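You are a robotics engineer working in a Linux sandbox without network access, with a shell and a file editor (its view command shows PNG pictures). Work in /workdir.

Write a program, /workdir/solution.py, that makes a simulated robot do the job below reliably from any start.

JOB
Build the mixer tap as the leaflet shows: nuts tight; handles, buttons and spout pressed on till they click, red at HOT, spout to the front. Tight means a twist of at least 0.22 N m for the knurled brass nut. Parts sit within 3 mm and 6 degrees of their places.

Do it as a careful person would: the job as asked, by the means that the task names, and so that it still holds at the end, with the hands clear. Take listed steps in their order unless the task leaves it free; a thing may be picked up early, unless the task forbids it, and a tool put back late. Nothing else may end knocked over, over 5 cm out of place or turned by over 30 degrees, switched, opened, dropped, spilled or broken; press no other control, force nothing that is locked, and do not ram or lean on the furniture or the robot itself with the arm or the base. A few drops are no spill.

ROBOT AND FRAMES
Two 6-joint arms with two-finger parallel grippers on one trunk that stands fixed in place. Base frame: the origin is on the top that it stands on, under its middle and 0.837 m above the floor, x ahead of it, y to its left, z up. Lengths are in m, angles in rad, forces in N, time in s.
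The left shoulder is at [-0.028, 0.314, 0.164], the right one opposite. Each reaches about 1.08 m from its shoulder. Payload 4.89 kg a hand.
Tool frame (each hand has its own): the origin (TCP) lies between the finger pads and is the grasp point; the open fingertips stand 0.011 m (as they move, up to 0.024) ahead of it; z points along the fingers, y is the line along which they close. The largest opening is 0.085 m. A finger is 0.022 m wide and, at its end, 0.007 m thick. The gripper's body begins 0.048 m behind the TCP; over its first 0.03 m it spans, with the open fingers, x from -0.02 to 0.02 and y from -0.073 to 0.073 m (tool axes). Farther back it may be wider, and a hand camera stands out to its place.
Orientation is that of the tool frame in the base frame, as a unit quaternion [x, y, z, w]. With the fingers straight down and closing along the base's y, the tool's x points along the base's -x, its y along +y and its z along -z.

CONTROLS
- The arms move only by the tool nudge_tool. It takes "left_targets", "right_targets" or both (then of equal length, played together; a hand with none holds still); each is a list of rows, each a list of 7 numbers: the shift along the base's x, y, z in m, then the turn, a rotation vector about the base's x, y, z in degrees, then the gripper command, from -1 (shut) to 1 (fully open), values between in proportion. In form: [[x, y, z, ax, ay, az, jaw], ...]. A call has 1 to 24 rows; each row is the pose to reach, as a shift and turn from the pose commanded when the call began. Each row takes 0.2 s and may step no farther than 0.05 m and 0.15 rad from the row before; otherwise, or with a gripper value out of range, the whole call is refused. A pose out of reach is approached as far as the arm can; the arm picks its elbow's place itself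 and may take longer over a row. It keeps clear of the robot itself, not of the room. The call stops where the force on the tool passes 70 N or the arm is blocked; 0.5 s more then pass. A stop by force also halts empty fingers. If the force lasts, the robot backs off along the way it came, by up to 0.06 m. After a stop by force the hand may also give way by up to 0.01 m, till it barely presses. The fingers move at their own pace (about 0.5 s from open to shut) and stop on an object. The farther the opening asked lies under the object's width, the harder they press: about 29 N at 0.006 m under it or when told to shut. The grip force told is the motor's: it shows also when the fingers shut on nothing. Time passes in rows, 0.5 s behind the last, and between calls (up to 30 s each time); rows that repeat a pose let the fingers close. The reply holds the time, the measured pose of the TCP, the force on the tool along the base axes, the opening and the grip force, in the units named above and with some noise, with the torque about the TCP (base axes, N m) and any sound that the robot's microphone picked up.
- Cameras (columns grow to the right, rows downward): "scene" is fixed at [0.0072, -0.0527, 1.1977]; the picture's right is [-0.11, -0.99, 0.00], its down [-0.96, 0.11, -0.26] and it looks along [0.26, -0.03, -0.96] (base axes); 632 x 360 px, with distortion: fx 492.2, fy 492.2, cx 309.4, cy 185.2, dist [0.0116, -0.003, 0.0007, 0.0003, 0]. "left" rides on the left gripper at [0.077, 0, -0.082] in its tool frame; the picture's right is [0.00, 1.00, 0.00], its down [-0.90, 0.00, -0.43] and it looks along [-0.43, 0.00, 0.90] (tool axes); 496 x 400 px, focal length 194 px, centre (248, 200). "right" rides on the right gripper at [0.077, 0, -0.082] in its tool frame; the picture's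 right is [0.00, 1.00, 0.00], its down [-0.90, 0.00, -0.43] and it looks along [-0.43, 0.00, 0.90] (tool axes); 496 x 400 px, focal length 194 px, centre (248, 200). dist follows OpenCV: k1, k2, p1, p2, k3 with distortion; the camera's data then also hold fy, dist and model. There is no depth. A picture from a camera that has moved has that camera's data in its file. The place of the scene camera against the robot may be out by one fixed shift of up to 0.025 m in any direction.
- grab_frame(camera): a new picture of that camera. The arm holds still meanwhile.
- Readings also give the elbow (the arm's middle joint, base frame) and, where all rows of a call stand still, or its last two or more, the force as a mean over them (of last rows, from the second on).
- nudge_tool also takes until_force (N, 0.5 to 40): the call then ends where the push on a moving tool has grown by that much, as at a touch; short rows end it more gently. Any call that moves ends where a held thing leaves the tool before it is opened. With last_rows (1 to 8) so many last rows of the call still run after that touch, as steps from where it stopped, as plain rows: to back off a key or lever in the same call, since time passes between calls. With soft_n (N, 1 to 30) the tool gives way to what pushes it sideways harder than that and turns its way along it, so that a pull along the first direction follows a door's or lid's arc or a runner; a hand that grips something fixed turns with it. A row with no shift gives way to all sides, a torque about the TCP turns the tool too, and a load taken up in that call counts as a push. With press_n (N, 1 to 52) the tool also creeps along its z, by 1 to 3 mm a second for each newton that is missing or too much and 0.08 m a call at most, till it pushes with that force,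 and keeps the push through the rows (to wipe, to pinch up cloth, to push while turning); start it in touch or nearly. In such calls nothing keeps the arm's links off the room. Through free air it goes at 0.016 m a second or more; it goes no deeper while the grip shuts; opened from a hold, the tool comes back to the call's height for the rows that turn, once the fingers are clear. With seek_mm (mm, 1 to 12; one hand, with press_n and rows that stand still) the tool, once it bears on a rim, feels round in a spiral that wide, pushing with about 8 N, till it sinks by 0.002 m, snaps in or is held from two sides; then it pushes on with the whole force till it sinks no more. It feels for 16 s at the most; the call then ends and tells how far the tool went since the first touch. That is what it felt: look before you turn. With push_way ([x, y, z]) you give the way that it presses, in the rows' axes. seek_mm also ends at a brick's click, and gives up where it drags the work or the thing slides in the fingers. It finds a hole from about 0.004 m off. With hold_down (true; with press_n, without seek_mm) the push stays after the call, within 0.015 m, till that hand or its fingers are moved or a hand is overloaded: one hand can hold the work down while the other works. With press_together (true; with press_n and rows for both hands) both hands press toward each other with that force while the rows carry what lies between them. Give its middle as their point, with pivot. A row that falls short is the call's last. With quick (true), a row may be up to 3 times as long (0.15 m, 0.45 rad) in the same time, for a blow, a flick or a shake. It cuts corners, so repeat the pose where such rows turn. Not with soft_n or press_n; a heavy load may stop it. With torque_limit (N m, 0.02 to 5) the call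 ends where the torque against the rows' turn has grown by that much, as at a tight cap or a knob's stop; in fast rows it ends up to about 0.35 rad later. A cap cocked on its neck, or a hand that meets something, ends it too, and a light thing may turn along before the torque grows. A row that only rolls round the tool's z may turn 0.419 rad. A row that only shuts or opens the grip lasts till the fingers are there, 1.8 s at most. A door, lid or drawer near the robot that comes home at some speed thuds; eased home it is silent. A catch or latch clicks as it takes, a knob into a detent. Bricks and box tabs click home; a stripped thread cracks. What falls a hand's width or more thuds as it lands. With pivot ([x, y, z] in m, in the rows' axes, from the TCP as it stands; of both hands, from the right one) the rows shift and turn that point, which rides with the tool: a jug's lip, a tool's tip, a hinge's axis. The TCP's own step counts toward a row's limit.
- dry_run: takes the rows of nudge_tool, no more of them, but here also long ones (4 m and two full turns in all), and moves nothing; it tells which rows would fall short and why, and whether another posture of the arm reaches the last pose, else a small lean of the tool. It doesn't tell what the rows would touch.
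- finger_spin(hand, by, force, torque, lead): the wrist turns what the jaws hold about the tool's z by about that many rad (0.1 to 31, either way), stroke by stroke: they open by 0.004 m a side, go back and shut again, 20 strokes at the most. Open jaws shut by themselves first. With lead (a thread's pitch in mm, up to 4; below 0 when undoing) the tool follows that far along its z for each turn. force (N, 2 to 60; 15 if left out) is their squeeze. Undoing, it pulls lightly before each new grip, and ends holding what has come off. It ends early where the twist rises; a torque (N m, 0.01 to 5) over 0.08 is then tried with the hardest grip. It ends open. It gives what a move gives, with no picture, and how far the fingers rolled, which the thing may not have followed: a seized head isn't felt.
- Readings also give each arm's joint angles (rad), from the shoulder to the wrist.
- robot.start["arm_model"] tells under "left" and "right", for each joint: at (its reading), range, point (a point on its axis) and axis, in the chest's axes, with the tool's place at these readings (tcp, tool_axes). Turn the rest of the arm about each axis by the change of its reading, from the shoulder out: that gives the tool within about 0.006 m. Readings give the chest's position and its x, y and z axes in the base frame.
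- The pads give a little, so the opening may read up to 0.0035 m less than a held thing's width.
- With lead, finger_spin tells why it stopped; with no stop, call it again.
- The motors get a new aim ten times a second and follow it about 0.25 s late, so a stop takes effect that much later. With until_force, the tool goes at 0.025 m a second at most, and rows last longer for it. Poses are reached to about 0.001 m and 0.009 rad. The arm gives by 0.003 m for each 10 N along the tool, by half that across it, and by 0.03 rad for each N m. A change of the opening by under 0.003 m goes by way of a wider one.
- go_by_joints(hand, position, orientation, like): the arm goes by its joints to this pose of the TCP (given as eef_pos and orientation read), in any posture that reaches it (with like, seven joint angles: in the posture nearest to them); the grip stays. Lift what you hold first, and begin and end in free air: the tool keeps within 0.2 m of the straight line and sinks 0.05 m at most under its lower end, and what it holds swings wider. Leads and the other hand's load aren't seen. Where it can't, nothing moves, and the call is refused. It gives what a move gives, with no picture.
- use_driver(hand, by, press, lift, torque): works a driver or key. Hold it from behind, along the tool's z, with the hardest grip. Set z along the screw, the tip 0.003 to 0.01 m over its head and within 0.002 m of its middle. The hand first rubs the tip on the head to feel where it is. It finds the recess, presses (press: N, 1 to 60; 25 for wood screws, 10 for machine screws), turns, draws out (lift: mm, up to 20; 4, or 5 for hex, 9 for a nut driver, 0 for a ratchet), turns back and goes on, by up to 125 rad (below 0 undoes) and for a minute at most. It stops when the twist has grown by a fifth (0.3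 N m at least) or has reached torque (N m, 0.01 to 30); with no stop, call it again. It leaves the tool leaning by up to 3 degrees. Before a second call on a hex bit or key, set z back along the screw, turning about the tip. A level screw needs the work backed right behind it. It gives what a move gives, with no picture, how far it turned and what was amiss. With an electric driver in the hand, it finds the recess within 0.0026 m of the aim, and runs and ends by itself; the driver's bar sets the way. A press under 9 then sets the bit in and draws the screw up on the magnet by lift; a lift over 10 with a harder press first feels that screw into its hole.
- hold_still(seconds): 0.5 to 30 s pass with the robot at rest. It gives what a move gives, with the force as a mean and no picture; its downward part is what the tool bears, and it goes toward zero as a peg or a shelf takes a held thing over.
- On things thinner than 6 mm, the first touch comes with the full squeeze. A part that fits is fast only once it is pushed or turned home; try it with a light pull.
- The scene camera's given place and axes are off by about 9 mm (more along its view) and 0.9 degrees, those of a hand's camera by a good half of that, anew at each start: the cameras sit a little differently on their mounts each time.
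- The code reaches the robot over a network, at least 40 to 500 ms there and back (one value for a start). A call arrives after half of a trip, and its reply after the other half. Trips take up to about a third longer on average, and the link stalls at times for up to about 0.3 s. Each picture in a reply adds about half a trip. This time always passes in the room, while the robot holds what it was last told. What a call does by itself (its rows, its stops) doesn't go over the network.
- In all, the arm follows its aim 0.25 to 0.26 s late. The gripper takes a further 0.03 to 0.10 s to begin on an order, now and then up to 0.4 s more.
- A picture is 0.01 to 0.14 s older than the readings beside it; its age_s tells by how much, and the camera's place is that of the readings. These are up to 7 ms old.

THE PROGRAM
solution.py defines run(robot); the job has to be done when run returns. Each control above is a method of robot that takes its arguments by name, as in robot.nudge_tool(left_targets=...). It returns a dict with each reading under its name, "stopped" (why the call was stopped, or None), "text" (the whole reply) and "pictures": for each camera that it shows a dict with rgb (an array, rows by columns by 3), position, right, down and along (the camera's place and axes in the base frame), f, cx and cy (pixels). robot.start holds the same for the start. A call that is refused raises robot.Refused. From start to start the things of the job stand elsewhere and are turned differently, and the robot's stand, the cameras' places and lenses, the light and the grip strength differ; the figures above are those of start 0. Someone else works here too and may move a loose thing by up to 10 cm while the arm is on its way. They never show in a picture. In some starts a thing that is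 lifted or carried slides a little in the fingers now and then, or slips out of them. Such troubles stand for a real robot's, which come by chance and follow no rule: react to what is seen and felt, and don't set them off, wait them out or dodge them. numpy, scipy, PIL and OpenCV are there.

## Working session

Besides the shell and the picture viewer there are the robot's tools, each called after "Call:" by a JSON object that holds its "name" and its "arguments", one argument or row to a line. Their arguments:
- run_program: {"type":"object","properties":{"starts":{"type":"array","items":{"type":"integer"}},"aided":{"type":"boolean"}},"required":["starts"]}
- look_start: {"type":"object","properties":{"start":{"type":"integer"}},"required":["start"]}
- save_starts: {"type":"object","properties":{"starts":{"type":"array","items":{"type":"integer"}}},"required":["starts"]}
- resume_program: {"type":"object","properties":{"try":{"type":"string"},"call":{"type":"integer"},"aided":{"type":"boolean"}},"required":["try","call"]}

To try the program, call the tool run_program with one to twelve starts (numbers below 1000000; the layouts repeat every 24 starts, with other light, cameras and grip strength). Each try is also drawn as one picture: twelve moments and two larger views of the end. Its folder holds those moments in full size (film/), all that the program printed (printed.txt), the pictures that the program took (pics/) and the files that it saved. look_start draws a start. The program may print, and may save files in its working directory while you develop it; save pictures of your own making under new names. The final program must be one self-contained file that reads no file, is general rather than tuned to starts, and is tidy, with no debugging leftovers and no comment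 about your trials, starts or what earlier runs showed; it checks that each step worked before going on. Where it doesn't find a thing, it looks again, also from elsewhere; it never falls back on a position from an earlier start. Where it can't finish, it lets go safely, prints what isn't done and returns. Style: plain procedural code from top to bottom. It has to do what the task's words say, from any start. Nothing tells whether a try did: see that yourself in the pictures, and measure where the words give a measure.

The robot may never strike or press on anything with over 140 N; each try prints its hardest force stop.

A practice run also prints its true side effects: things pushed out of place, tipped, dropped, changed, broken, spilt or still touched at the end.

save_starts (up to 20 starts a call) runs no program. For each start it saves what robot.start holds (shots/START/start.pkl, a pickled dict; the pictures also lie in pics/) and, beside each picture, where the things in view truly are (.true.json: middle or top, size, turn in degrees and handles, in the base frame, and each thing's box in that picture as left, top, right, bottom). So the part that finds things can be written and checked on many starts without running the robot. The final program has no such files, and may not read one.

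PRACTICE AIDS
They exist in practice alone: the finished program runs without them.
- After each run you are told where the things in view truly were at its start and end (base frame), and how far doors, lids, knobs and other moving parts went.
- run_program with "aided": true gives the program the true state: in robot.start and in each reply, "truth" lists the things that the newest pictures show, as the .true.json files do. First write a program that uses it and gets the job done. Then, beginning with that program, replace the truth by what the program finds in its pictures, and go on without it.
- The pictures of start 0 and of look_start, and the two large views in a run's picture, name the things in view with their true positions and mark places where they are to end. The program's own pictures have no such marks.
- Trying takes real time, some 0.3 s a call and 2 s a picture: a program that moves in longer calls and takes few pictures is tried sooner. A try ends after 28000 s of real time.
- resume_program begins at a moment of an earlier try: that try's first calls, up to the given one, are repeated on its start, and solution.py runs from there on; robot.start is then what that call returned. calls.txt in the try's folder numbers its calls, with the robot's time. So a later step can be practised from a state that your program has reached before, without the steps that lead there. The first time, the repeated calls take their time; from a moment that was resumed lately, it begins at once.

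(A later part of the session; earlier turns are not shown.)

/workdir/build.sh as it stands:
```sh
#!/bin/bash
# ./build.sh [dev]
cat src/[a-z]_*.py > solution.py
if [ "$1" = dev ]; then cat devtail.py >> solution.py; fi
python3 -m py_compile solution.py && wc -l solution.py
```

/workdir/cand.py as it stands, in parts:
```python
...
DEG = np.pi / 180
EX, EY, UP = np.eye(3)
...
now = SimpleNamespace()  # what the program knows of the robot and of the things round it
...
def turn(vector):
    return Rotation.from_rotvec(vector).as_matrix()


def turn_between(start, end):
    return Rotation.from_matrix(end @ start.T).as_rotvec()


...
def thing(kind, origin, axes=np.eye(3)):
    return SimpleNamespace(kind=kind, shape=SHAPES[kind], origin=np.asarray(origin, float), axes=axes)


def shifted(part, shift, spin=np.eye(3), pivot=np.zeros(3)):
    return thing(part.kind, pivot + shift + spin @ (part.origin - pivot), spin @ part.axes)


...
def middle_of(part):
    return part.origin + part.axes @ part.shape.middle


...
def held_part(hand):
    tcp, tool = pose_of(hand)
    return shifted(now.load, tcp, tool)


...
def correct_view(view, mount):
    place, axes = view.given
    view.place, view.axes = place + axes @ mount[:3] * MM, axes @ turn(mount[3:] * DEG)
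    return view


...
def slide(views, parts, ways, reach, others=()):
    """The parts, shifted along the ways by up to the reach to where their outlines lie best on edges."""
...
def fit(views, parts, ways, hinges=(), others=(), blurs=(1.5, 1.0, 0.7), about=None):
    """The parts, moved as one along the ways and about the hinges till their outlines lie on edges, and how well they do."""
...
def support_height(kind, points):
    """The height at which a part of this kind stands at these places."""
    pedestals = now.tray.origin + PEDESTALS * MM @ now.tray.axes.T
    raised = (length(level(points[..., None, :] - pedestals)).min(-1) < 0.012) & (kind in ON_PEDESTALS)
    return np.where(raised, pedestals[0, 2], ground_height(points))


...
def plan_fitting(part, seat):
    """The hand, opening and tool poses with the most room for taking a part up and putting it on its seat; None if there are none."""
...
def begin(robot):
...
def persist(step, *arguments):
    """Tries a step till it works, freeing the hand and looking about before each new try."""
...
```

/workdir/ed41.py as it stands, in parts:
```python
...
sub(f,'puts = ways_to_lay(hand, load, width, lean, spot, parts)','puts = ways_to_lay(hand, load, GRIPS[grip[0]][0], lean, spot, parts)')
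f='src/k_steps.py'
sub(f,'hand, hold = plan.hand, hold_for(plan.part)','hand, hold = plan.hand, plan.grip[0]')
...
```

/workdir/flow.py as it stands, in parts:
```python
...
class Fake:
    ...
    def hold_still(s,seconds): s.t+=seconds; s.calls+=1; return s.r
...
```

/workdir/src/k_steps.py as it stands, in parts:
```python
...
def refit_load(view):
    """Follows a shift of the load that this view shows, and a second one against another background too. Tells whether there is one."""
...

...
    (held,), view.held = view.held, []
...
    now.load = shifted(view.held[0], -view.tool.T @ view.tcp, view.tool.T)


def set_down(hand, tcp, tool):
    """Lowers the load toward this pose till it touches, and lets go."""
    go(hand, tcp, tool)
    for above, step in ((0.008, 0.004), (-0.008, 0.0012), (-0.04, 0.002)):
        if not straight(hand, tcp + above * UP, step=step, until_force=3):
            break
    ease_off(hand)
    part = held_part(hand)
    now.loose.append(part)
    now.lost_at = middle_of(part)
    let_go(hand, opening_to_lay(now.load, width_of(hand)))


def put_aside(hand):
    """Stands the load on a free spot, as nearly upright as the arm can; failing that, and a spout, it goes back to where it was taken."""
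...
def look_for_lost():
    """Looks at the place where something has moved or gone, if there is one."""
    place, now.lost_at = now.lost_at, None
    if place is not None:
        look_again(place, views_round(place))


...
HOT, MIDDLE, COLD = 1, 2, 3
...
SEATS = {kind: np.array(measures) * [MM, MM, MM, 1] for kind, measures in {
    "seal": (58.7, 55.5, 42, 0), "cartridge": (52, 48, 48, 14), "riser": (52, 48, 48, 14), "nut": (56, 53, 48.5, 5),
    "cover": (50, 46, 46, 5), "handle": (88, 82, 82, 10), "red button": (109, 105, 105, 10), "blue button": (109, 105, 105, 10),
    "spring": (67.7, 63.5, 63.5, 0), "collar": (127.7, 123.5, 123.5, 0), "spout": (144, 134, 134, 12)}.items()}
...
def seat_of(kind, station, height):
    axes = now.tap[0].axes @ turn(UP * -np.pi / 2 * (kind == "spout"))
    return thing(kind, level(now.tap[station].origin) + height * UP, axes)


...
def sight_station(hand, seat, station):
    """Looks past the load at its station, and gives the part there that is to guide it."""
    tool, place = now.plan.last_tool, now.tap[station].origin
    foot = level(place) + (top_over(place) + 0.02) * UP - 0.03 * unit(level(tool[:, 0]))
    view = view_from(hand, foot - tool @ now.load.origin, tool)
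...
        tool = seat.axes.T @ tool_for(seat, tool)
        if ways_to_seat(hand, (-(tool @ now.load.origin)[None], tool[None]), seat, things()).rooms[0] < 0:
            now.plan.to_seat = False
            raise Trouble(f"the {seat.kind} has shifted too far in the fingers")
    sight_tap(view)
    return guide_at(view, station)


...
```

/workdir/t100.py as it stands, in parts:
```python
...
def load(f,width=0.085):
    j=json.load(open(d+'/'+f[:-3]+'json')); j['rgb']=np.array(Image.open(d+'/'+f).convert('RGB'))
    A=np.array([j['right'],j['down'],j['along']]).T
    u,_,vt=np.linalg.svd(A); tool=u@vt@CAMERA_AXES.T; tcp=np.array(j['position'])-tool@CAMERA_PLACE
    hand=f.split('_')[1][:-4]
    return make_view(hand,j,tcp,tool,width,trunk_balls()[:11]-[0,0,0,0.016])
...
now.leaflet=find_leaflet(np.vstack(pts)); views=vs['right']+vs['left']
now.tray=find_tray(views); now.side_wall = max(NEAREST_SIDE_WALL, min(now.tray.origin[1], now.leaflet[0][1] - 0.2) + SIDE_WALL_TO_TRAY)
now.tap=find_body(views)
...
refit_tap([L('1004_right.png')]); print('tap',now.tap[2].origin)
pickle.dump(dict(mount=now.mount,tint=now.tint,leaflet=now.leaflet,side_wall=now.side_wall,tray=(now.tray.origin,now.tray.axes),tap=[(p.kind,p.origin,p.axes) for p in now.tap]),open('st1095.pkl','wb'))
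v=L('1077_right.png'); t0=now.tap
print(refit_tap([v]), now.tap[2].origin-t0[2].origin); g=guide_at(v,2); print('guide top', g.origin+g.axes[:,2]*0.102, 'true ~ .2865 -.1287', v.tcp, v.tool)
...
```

View /workdir/v/f1095.png

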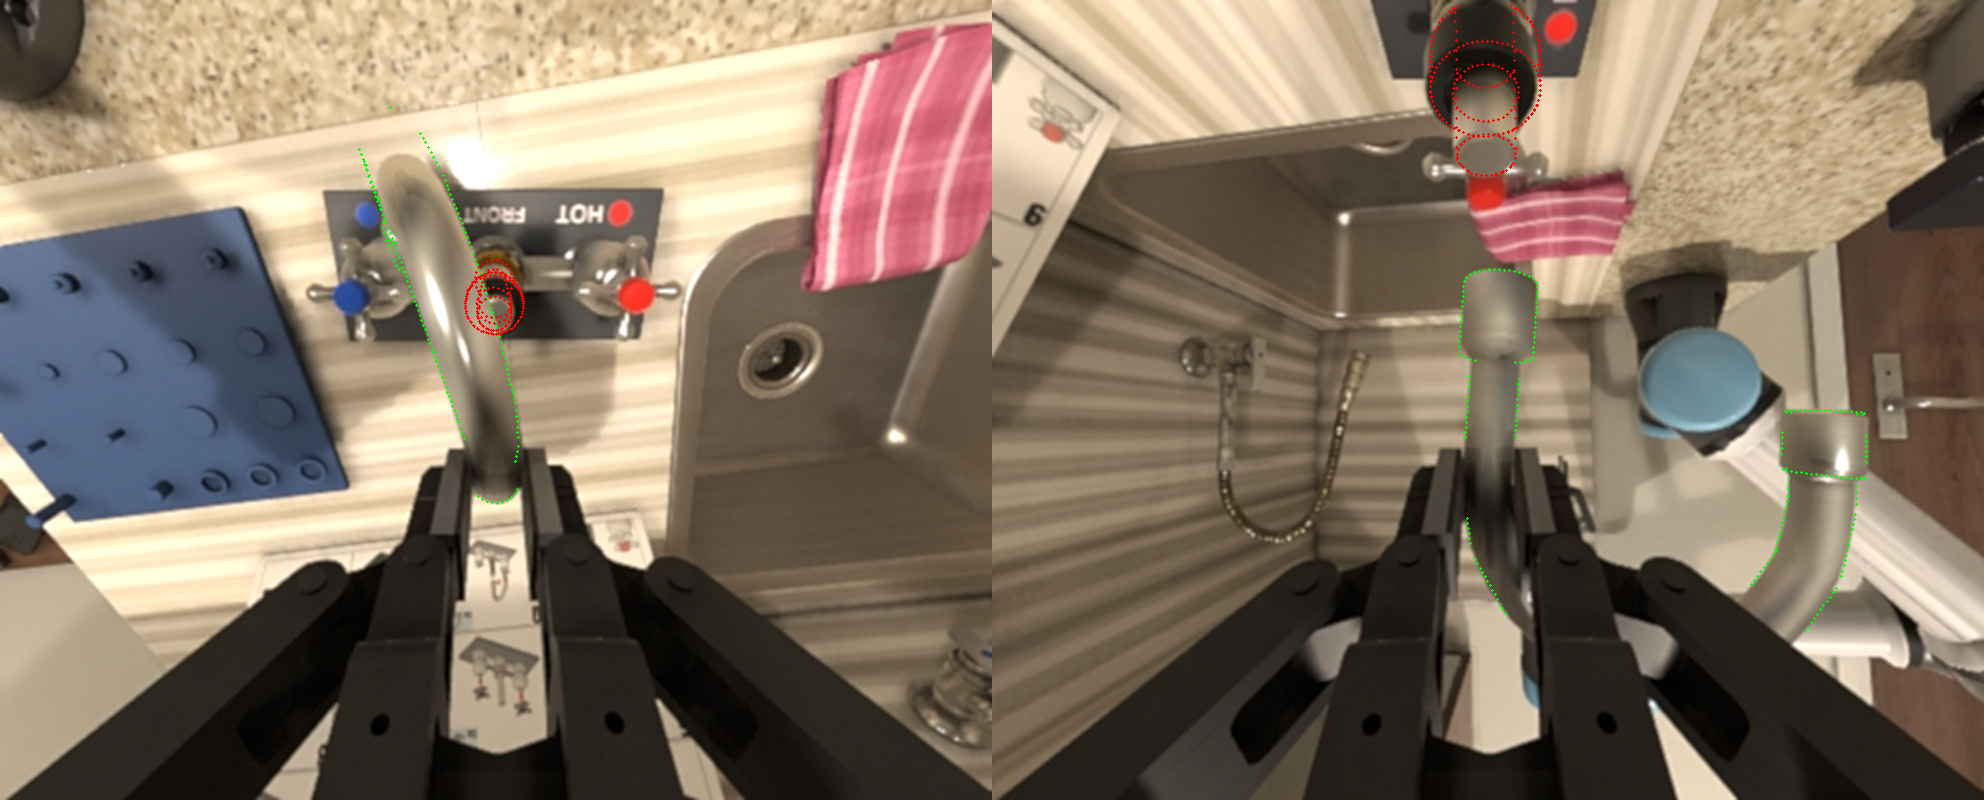

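```bash
cd /workdir; cmp solution.py old/solution_042.py && echo same; diff -r src old/src_042 && echo srcsame
python3 - <<'E'
p='src/k_steps.py'; s=open(p).read()
if 'def refit_spout' not in s:
    s=s.replace('''def set_down(hand, tcp, tool):''','''def refit_spout(view):
    """Follows the lean of a spout that the view shows from its side: pads that bear on the start of its bend tip it."""
    (held,), view.held = view.held, []
    pads, hinge = view.tcp + 0.018 * view.tool[:, 2], held.axes[:, 1]
    fits = [fit([view], [shifted(held, np.zeros(3), turn(hinge * lean * DEG), pads)], held.axes.T[[0, 2]], [hinge], (), (4, 3, 2, 1, 0.7), pads)
            for lean in (-8, -4, 0, 4)]
    (part,), score = max(fits, key=lambda pair: pair[1])
    view.held = [part if score > 0.35 else held]
    now.load = shifted(view.held[0], -view.tool.T @ view.tcp, view.tool.T)


def set_down(hand, tcp, tool):''')
    s=s.replace('''    if refit_load(view):
        tool = seat''','''    if seat.kind == "spout" and abs(now.load.axes[1, 0]) > 0.5:
        refit_spout(view)
    elif refit_load(view):
        tool = seat''')
    open(p,'w').write(s)
E
./build.sh; cp solution.py cand.py
cat > tail1095.py <<'E'


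import pickle
np.set_printoptions(precision=4, suppress=True, linewidth=200)
_ST = pickle.loads(__STATE__)
def log(*a):
    with open('log.txt', 'a') as f: print('[%.0fs]' % now.reading['clock'], *a, file=f)
_call = call
def call(name, **kw):
    if now.reading['clock'] > 2420: raise SystemError('time is up')
    r = _call(name, **kw); R = now.reading; h = now.busy
    if name == 'nudge_tool':
        log('  .', {k: v for k, v in kw.items() if not k.endswith('_targets')}, R[h + '_eef_pos'], R[h + '_wrist_force'], R[h + '_grip_width'], now.load and held_part(h).origin, r.get('heard'), str(r['stopped'])[:30])
    if name == 'grab_frame': log('TRUTH', [(t['name'], t['centre'], t['yaw'], t['tilt']) for t in r.get('truth') or [] if t['name'] in ('swan neck', 'riser pipe')])
    return r
_rs = refit_spout
def refit_spout(view):
    a = held_part(view.hand); _rs(view); b = held_part(view.hand)
    log('REFIT', a.origin, b.origin, middle_of(b), turn_between(a.axes, b.axes) / DEG, now.plan.grip)
def run(robot):
    begin(robot); robot.hold_still(seconds=0.5); call('hold_still', seconds=0.5)
    now.mount, now.tint, now.leaflet, now.side_wall = _ST['mount'], _ST['tint'], _ST['leaflet'], _ST['side_wall']
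    now.tray, now.tap, now.busy, now.clicks = thing('tray', *_ST['tray']), [thing(*p) for p in _ST['tap']], 'right', 4
    part = thing('spout', *_ST['spout']); now.loose = [part]
    now.plan = plan = plan_fitting(part, seat_of('spout', 2, SEATS['spout'][1])); plan.least_width = 0.0115
    now.loose, now.load, now.jaw['right'] = [], shifted(part, -plan.tool.T @ plan.tcp, plan.tool.T), 0
    log(plan.hand, plan.grip, held_part('right').origin)
    try:
        put_aside('right'); look_for_lost()
        persist(do_step, 'spout', MIDDLE); print('done')
    except Exception:
        import traceback; print(traceback.format_exc())
E
cat > t101.py <<'E'
exec(open('t100.py').read().split("class R")[0].replace('print(','(lambda *a:0)('))
class R: start=st
begin(R); T=pickle.load(open('st1095.pkl','rb'))
now.mount, now.tint, now.leaflet, now.side_wall = T['mount'], T['tint'], T['leaflet'], T['side_wall']
now.tray, now.tap, now.busy = thing('tray', *T['tray']), [thing(*p) for p in T['tap']], 'right'
L=lambda f,w=0.016: correct_view(load(f,w),now.mount['right'])
o=now.tray.origin+now.tray.axes@np.array([0.0975,-0.132,0]); o[2]=support_height('spout',o)
g=thing('spout',o,now.tray.axes@turn(UP*np.pi/2))
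(g,),sc=fit([L('970_right.png',0.03)],slide([L('970_right.png',0.03)],[g],[EX,EY],0.006),[EX,EY],[UP],blurs=(3,2,1,.7)); print('spout',o,g.origin,sc)
T['spout']=(g.origin,g.axes); now.loose=[g]
pl=plan_fitting(g,seat_of('spout',2,0.134)); print(pl.hand,pl.grip,Rotation.from_matrix(pl.last_tool).as_quat())
open('dev1095.py','w').write(open('cand.py').read()+open('tail1095.py').read().replace('__STATE__',repr(pickle.dumps(T))))
v=L('1077_right.png'); held=thing('spout',[0.2892,-0.100,0.170],seat_of('spout',2,0).axes); v.held=[held]
refit_spout(v); q=v.held[0]; v.held=[]; print(q.origin,turn_between(held.axes,q.axes)/DEG,fit([v],[q],[],blurs=(.7,))[1],fit([v],[held],[],blurs=(.7,))[1], now.load.axes[1,0])
E
python3 t101.py; cp old/solution_042.py solution.py
```

```text
same
srcsame
2132 solution.py
spout [ 0.4418 -0.5866  0.01  ] [ 0.4418 -0.5885  0.01  ] 0.782718282671189
right ('spout', np.float64(0.0), np.float64(0.0), np.float64(0.0)) [0.0681 0.9977 0.     0.    ]
[ 0.2848 -0.0994  0.172 ] [ 0.6173  4.4996 -0.    ] 0.5442365912467544 0.2322816254260362 0.9971734581783206
```

```bash
cd /workdir; cp dev1095.py solution.py
```

```text
(no output)
```

Call:
{"name": "resume_program", "arguments": {
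  "try": "043_start1095",
  "call": 918,
  "aided": true
}}

```text
start 1095: the program ran to its end; ended at 2224 s after 91 calls; force stops 0; side effects: none; picture: runs/045_start1095/film.png
truly, at the start (base frame, m): mixer body middle [0.287, -0.129, 0.028], turned -98.0 degrees; orange seal middle [0.247, -0.335, 0.022], turned -90.0 degrees; orange seal middle [0.247, -0.395, 0.022], turned -90.0 degrees; orange seal middle [0.247, -0.455, 0.022], turned -90.0 degrees; valve cartridge middle [0.188, -0.289, 0.026], turned -57.0 degrees; bell cover middle [0.502, -0.36, 0.017], turned -63.0 degrees; valve cartridge middle [0.488, -0.517, 0.027], turned 93.0 degrees; bell cover middle [0.186, -0.477, 0.017], turned 131.0 degrees; riser pipe middle [0.442, -0.43, 0.061], turned -90.0 degrees; coil spring middle [0.31, -0.486, 0.04], turned 65.0 degrees; black collar middle [0.205, -0.396, 0.011], turned 53.0 degrees; knurled brass nut middle [0.497, -0.463, 0.007], turned 63.0 degrees; knurled brass nut middle [0.459, -0.208, 0.007], turned -141.0 degrees; knurled brass nut middle [0.347, -0.633, 0.007], turned 88.0 degrees; cross handle middle [0.377, -0.491, 0.025], turned -90.0 degrees; red button middle [0.247, -0.515, 0.024], turned -90.0 degrees
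truly, at the end (base frame, m): mixer body middle [0.285, -0.13, 0.028], turned -98.0 degrees; bell cover middle [0.296, -0.054, 0.063], turned -18.0 degrees; bell cover middle [0.275, -0.204, 0.063], turned 97.0 degrees; riser pipe middle [0.286, -0.129, 0.099], turned -30.0 degrees; coil spring middle [0.287, -0.13, 0.093], turned 148.0 degrees; black collar middle [0.287, -0.129, 0.128], turned 66.0 degrees; knurled brass nut middle [0.285, -0.13, 0.056], turned 160.0 degrees; cross handle middle [0.296, -0.055, 0.096], turned -7.0 degrees; red button middle [0.296, -0.055, 0.11], turned -45.0 degrees; cross handle middle [0.275, -0.205, 0.096], turned -8.0 degrees; blue button middle [0.275, -0.205, 0.11], turned -13.0 degrees; swan neck middle [0.234, -0.125, 0.196], turned -95.0 degrees; tap nozzle middle [0.541, 0.268, 0.211], turned to -0.0 degrees (shut 0.0, open 28.0); checked cloth middle [0.262, 0.163, 0.01]; blue parts board middle [0.344, -0.454, 0.022], turned -90.0 degrees; mixer tap leaflet middle [0.645, -0.223, 0.133], turned -89.0 degrees
truly, parts that move: tap nozzle turns from 0 (shut) to 28 (open) degrees: -0 at the start, -0 to -0 on the way, -0 at the end; tap hose turns from 0 (shut) to 22 (open) degrees: -0 at the start, -0 to -0 on the way, -0 at the end
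Trying again, as the spout slipped out of the fingers.
done
```

```bash
cd /workdir; cp old/solution_042.py solution.py; f=$(ls -d runs/* | tail -1); echo $f; cut -c1-200 $f/log.txt | tail -110
```

```text
runs/045_start1095
[1978s] right ('spout', np.float64(0.0), np.float64(0.0), np.float64(0.0)) [ 0.3181 -0.1339  0.1685]
[1984s]   . {} [0.4427, -0.5877, 0.1413] [-0.4, -0.8, -1.1] 0.0159 [ 0.4428 -0.5876  0.0653] None None
[1986s]   . {'until_force': 3} [0.4403, -0.5882, 0.1225] [-0.1, -0.3, -1.0] 0.0159 [ 0.4404 -0.5881  0.0465] None stopped in row 7 (right hand):
[1988s]   . {} [0.4409, -0.5875, 0.1222] [-0.5, 0.6, -1.6] 0.0159 [ 0.441  -0.5874  0.0462] None None
[1989s]   . {} [0.441, -0.5875, 0.1223] [-0.2, -0.5, 0.9] 0.0305 None None None
[1991s]   . {} [0.4409, -0.5885, 0.1937] [-1.1, 0.2, -0.2] 0.0305 None None None
[1993s]   . {} [0.4417, -0.4956, 0.2037] [-0.3, 0.2, 0.7] 0.0305 None None None
[1995s] TRUTH [('riser pipe', [0.286, -0.129, 0.099], -30.0, 0), ('swan neck', [0.464, -0.561, 0.017], -22.0, 95)]
[2000s]   . {} [0.4006, -0.5369, 0.1889] [-0.8, 1.1, -0.4] 0.0305 None None None
[2001s] TRUTH [('riser pipe', [0.286, -0.129, 0.099], -30.0, 0), ('swan neck', [0.464, -0.561, 0.017], -22.0, 95)]
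[2006s]   . {} [0.4392, -0.5765, 0.2047] [-0.3, 0.7, 0.3] 0.0305 None None None
[2008s] TRUTH [('riser pipe', [0.286, -0.129, 0.099], -30.0, 0), ('swan neck', [0.464, -0.561, 0.017], -22.0, 95)]
[2013s]   . {} [0.4596, -0.5587, 0.2118] [-0.5, 0.4, 1.0] 0.0305 None None None
[2018s]   . {} [0.4777, -0.5412, 0.2127] [-0.7, -0.6, 0.3] 0.0305 None None None
[2020s]   . {} [0.4816, -0.5359, 0.1883] [0.1, -1.0, 1.0] 0.0305 None None None
[2021s] TRUTH [('riser pipe', [0.286, -0.129, 0.099], -30.0, 0), ('swan neck', [0.464, -0.561, 0.017], -22.0, 95)]
[2056s]   . {} [0.4937, -0.5731, 0.1467] [-0.4, -0.4, 0.0] 0.0305 None None None
[2060s]   . {} [0.5025, -0.5991, 0.1115] [0.0, -0.4, 1.0] 0.0305 None None None
[2062s] TRUTH [('riser pipe', [0.286, -0.129, 0.099], -30.0, 0), ('swan neck', [0.464, -0.561, 0.017], -22.0, 95)]
[2064s]   . {} [0.5031, -0.5997, 0.1112] [0.0, 0.7, -0.3] 0.0305 None None None
[2068s]   . {'until_force': 5} [0.5021, -0.5989, 0.0407] [-0.4, -0.4, -0.3] 0.0305 None None None
[2070s]   . {'until_force': 5} [0.5021, -0.599, 0.0316] [0.3, 0.5, 0.2] 0.0305 None None None
[2071s]   . {} [0.5033, -0.5997, 0.0317] [0.9, 0.6, 0.2] 0.0305 None None None
[2073s]   . {} [0.5034, -0.5995, 0.0317] [0.9, -0.8, 0.2] 0.0305 None None None
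[2074s]   . {} [0.5034, -0.5996, 0.0317] [-0.1, 0.1, 0.4] 0.0305 None None None
[2076s]   . {} [0.5026, -0.5983, 0.0325] [-0.3, -0.6, -0.1] 0.0305 None None None
[2077s]   . {} [0.5033, -0.5987, 0.0332] [1.9, -1.3, 2.2] 0.0168 None None None
[2079s]   . {} [0.5032, -0.598, 0.0519] [0.0, 0.2, -0.8] 0.0162 [ 0.4437 -0.6377  0.034 ] None None
[2080s]   . {} [0.5028, -0.5984, 0.0604] [0.2, -0.4, -0.3] 0.0162 [ 0.4433 -0.638   0.0424] None None
[2084s]   . {} [0.394, -0.4367, 0.074] [0.6, -0.1, 0.6] 0.0 [ 0.3252 -0.418   0.0552] None stopped in row 12 (right hand)
[2086s]   . {} [0.3941, -0.4367, 0.0742] [0.5, -0.6, -0.1] 0.0301 None None None
[2088s]   . {} [0.3939, -0.4373, 0.1946] [-0.3, -0.3, 0.1] 0.0301 None None None
[2090s]   . {} [0.355, -0.4258, 0.1901] [0.6, 1.1, 0.4] 0.0301 None None None
[2091s] TRUTH [('riser pipe', [0.286, -0.129, 0.099], -30.0, 0), ('swan neck', [0.411, -0.389, 0.024], 155.0, 88)]
[2096s]   . {} [0.3831, -0.4753, 0.1907] [0.3, 0.9, 0.1] 0.0301 None None None
[2097s] TRUTH [('riser pipe', [0.286, -0.129, 0.099], -30.0, 0), ('swan neck', [0.411, -0.389, 0.024], 155.0, 88)]
[2103s]   . {} [0.4059, -0.4635, 0.1902] [0.3, 0.8, -0.1] 0.0301 None None None
[2107s]   . {} [0.4273, -0.4514, 0.1891] [-0.3, -0.6, -0.7] 0.0301 None None None
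[2109s]   . {} [0.4323, -0.4471, 0.1906] [-0.4, 0.1, 0.5] 0.0301 None None None
[2111s] TRUTH [('riser pipe', [0.286, -0.129, 0.099], -30.0, 0), ('swan neck', [0.411, -0.389, 0.024], 155.0, 88)]
[2115s]   . {} [0.405, -0.3977, 0.1898] [0.6, -0.4, 0.4] 0.0301 None None None
[2117s] TRUTH [('riser pipe', [0.286, -0.129, 0.099], -30.0, 0), ('swan neck', [0.411, -0.389, 0.024], 155.0, 88)]
[2151s]   . {} [0.4026, -0.4411, 0.1131] [-0.7, -1.2, -1.3] 0.0301 None None None
[2153s] TRUTH [('riser pipe', [0.286, -0.129, 0.099], -30.0, 0), ('swan neck', [0.411, -0.389, 0.024], 155.0, 88)]
[2154s]   . {} [0.3997, -0.4415, 0.1128] [0.8, -1.0, 0.6] 0.0301 None None None
[2159s]   . {'until_force': 5} [0.3992, -0.4399, 0.0505] [0.3, 0.5, 0.1] 0.0301 None None None
[2160s]   . {'until_force': 5} [0.3993, -0.4416, 0.041] [-0.5, -0.4, -0.4] 0.0301 None None None
[2162s]   . {} [0.3998, -0.4409, 0.0421] [-0.2, -0.9, 0.4] 0.0301 None None None
[2163s]   . {} [0.3993, -0.4415, 0.041] [-0.3, 0.2, 0.7] 0.0301 None None None
[2165s]   . {} [0.3993, -0.4416, 0.0412] [0.7, -0.5, 1.4] 0.0166 None None None
[2167s]   . {} [0.3984, -0.4428, 0.0611] [-1.4, 0.1, -0.7] 0.0166 [ 0.331  -0.4116  0.0428] None None
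[2168s]   . {} [0.3987, -0.4422, 0.0687] [0.5, -1.1, -0.9] 0.0166 [ 0.3313 -0.411   0.0504] None None
[2175s]   . {} [0.3156, -0.1366, 0.2483] [1.1, 0.0, -0.8] 0.0166 [ 0.3062 -0.1211  0.174 ] None None
[2176s]   . {} [0.2863, -0.1194, 0.2431] [0.1, -0.2, -0.7] 0.0166 [ 0.2893 -0.0986  0.1696] None None
[2178s] TRUTH [('riser pipe', [0.286, -0.129, 0.099], -30.0, 0), ('swan neck', [0.239, -0.096, 0.237], -97.0, 5)]
[2178s] REFIT [ 0.2892 -0.0987  0.1695] [ 0.2852 -0.0982  0.1711] [ 0.2397 -0.0919  0.2365] [ 0.6307  4.6628 -0.0088] ('spout', np.float64(1.0471975511965976), np.float64(0.0), np.float64(0.0))
[2181s]   . {} [0.2823, -0.1514, 0.2463] [0.0, 0.3, -1.2] 0.0166 [ 0.2867 -0.1312  0.1741] None None
[2182s]   . {'until_force': 5} [0.2824, -0.1523, 0.2342] [-0.7, -0.3, -1.2] 0.0166 [ 0.2868 -0.1321  0.162 ] None None
[2184s]   . {'until_force': 3.5} [0.2815, -0.1517, 0.2245] [0.9, -0.1, -1.1] 0.0166 [ 0.2861 -0.131   0.1524] None None
[2186s]   . {} [0.2811, -0.152, 0.2248] [-0.1, -0.4, -1.0] 0.0166 [ 0.2857 -0.1313  0.1527] None None
[2188s]   . {'until_force': 3.5} [0.281, -0.1517, 0.2208] [0.6, -0.5, 0.7] 0.0166 [ 0.2856 -0.131   0.1487] None stopped in row 6 (right hand):
[2190s]   . {'press_n': 12.0, 'push_way': [0, 0, -1]} [0.2817, -0.1521, 0.2206] [-2.1, -1.3, 10.7] 0.0166 [ 0.2861 -0.131   0.1487] None None
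[2192s]   . {} [0.2814, -0.1514, 0.2243] [0.4, -0.7, -1.2] 0.0166 [ 0.286  -0.1307  0.1522] None None
[2194s]   . {'until_force': 3.5} [0.2813, -0.152, 0.2207] [0.0, 0.3, -0.1] 0.0166 [ 0.2859 -0.1313  0.1486] None stopped in row 5 (right hand):
[2196s]   . {'press_n': 12.0, 'push_way': [0, 0, -1]} [0.2819, -0.1521, 0.22] [-1.6, -0.8, 9.5] 0.0166 [ 0.2864 -0.1308  0.1481] None None
[2198s]   . {} [0.281, -0.1517, 0.2232] [0.6, -0.8, -1.9] 0.0166 [ 0.2856 -0.131   0.1511] None None
[2199s]   . {'until_force': 3.5} [0.2815, -0.1517, 0.2205] [-0.6, 0.0, 0.4] 0.0166 [ 0.2862 -0.1309  0.1485] None stopped in row 4 (right hand):
[2202s]   . {'press_n': 12.0, 'push_way': [0, 0, -1]} [0.2826, -0.1522, 0.2202] [-2.7, -2.3, 10.7] 0.0166 [ 0.2871 -0.1309  0.1483] None None
[2203s]   . {} [0.2832, -0.1545, 0.2243] [-0.1, 1.1, -0.3] 0.0166 [ 0.2878 -0.1338  0.1522] None None
[2205s]   . {'until_force': 3.5} [0.2826, -0.154, 0.2209] [0.4, 0.3, 0.3] 0.0166 [ 0.2872 -0.1333  0.1488] None stopped in row 4 (right hand):
[2207s]   . {'press_n': 12.0, 'push_way': [0, 0, -1]} [0.2831, -0.1542, 0.2206] [-2.0, -1.5, 10.0] 0.0166 [ 0.2875 -0.1331  0.1487] None None
[2209s]   . {} [0.2826, -0.1506, 0.2233] [-0.6, 0.0, -0.3] 0.0166 [ 0.2872 -0.1299  0.1512] None None
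[2211s]   . {'until_force': 3.5} [0.2818, -0.1509, 0.2191] [-0.2, -0.2, -2.1] 0.0166 [ 0.2861 -0.13    0.1471] None stopped in row 6 (right hand):
[2213s]   . {'press_n': 12.0, 'push_way': [0, 0, -1]} [0.2818, -0.1501, 0.2047] [-5.3, 6.8, 2.5] 0.0167 [ 0.2856 -0.1288  0.1328] snap None
[2215s]   . {'press_n': 14.0, 'push_way': [0, 0, -1]} [0.2818, -0.1502, 0.2042] [-4.5, 2.6, 11.7] 0.0167 None None None
[2218s]   . {} [0.2831, -0.1518, 0.2038] [1.0, -0.6, -0.2] 0.0253 None None None
[2220s]   . {} [0.2831, -0.1518, 0.2039] [0.7, 0.2, -0.2] 0.0253 None None None
[2222s]   . {} [0.2777, -0.1778, 0.2044] [-0.1, -0.9, -0.6] 0.0253 None None None
[2223s] TRUTH [('riser pipe', [0.286, -0.129, 0.099], -30.0, 0), ('swan neck', [0.234, -0.125, 0.196], -95.0, 0)]
```

```bash
cd /workdir; cmp solution.py old/solution_042.py && echo "solution = 042"; diff cand.py old/solution_042.py; for r in 040 041 042 043; do echo $r $(stat -c '%y' runs/${r}_*/pics/000_left.png | sort | head -1 | cut -c12-19) $(stat -c '%y' runs/${r}_*/film.png | sort | cut -c12-16 | tr '\n' ' '); done; stat -c '%y %n' old/solution_04*.py; for d in runs/042_* runs/043_*; do echo -n "$(basename $d):$(wc -l < $d/calls.txt) "; done
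```

```text
solution = 042
1645,1655d1644
< def refit_spout(view):
<     """Follows the lean of a spout that the view shows from its side: pads that bear on the start of its bend tip it."""
<     (held,), view.held = view.held, []
<     pads, hinge = view.tcp + 0.018 * view.tool[:, 2], held.axes[:, 1]
<     fits = [fit([view], [shifted(held, np.zeros(3), turn(hinge * lean * DEG), pads)], held.axes.T[[0, 2]], [hinge], (), (4, 3, 2, 1, 0.7), pads)
<             for lean in (-8, -4, 0, 4)]
<     (part,), score = max(fits, key=lambda pair: pair[1])
<     view.held = [part if score > 0.35 else held]
<     now.load = shifted(view.held[0], -view.tool.T @ view.tcp, view.tool.T)
< 
< 
1803,1805c1792
<     if seat.kind == "spout" and abs(now.load.axes[1, 0]) > 0.5:
<         refit_spout(view)
<     elif refit_load(view):
---
>     if refit_load(view):
040 00:00:00 00:00 00:00 00:00 00:00 00:00 00:00 00:00 00:00 00:00 00:00 00:00 00:00
041 00:00:00 00:00 00:00 00:00 00:00 00:00 00:00 00:00 00:00 00:00 00:00 00:00 00:00
042 00:00:00 00:00 00:00 00:00 00:00 00:00 00:00 00:00 00:00 00:00 00:00 00:00 00:00
043 00:00:00 00:00 00:00 00:00 00:00 00:00 00:00 00:00 00:00 00:00 00:00 00:00 00:00
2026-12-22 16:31:14.129553941 +0000 old/solution_042.py
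042_start961:843 042_start965:964 042_start966:773 042_start968:899 042_start969:732 042_start970:803 042_start972:1050 042_start973:856 042_start974:859 042_start977:861 042_start980:833 042_start982:931 043_start1080:840 043_start1082:936 043_start1083:1060 043_start1084:776 043_start1087:749 043_start1091:838 043_start1095:1795 043_start1096:975 043_start1098:1008 043_start1099:778 043_start1101:909 043_start1103:864 
```

```bash
cd /workdir; ./build.sh; cmp solution.py cand.py && cp solution.py old/solution_046.py && cp -r src old/src_046; grep -c "pickle\|open(" solution.py
```

```text
2132 solution.py
0
```

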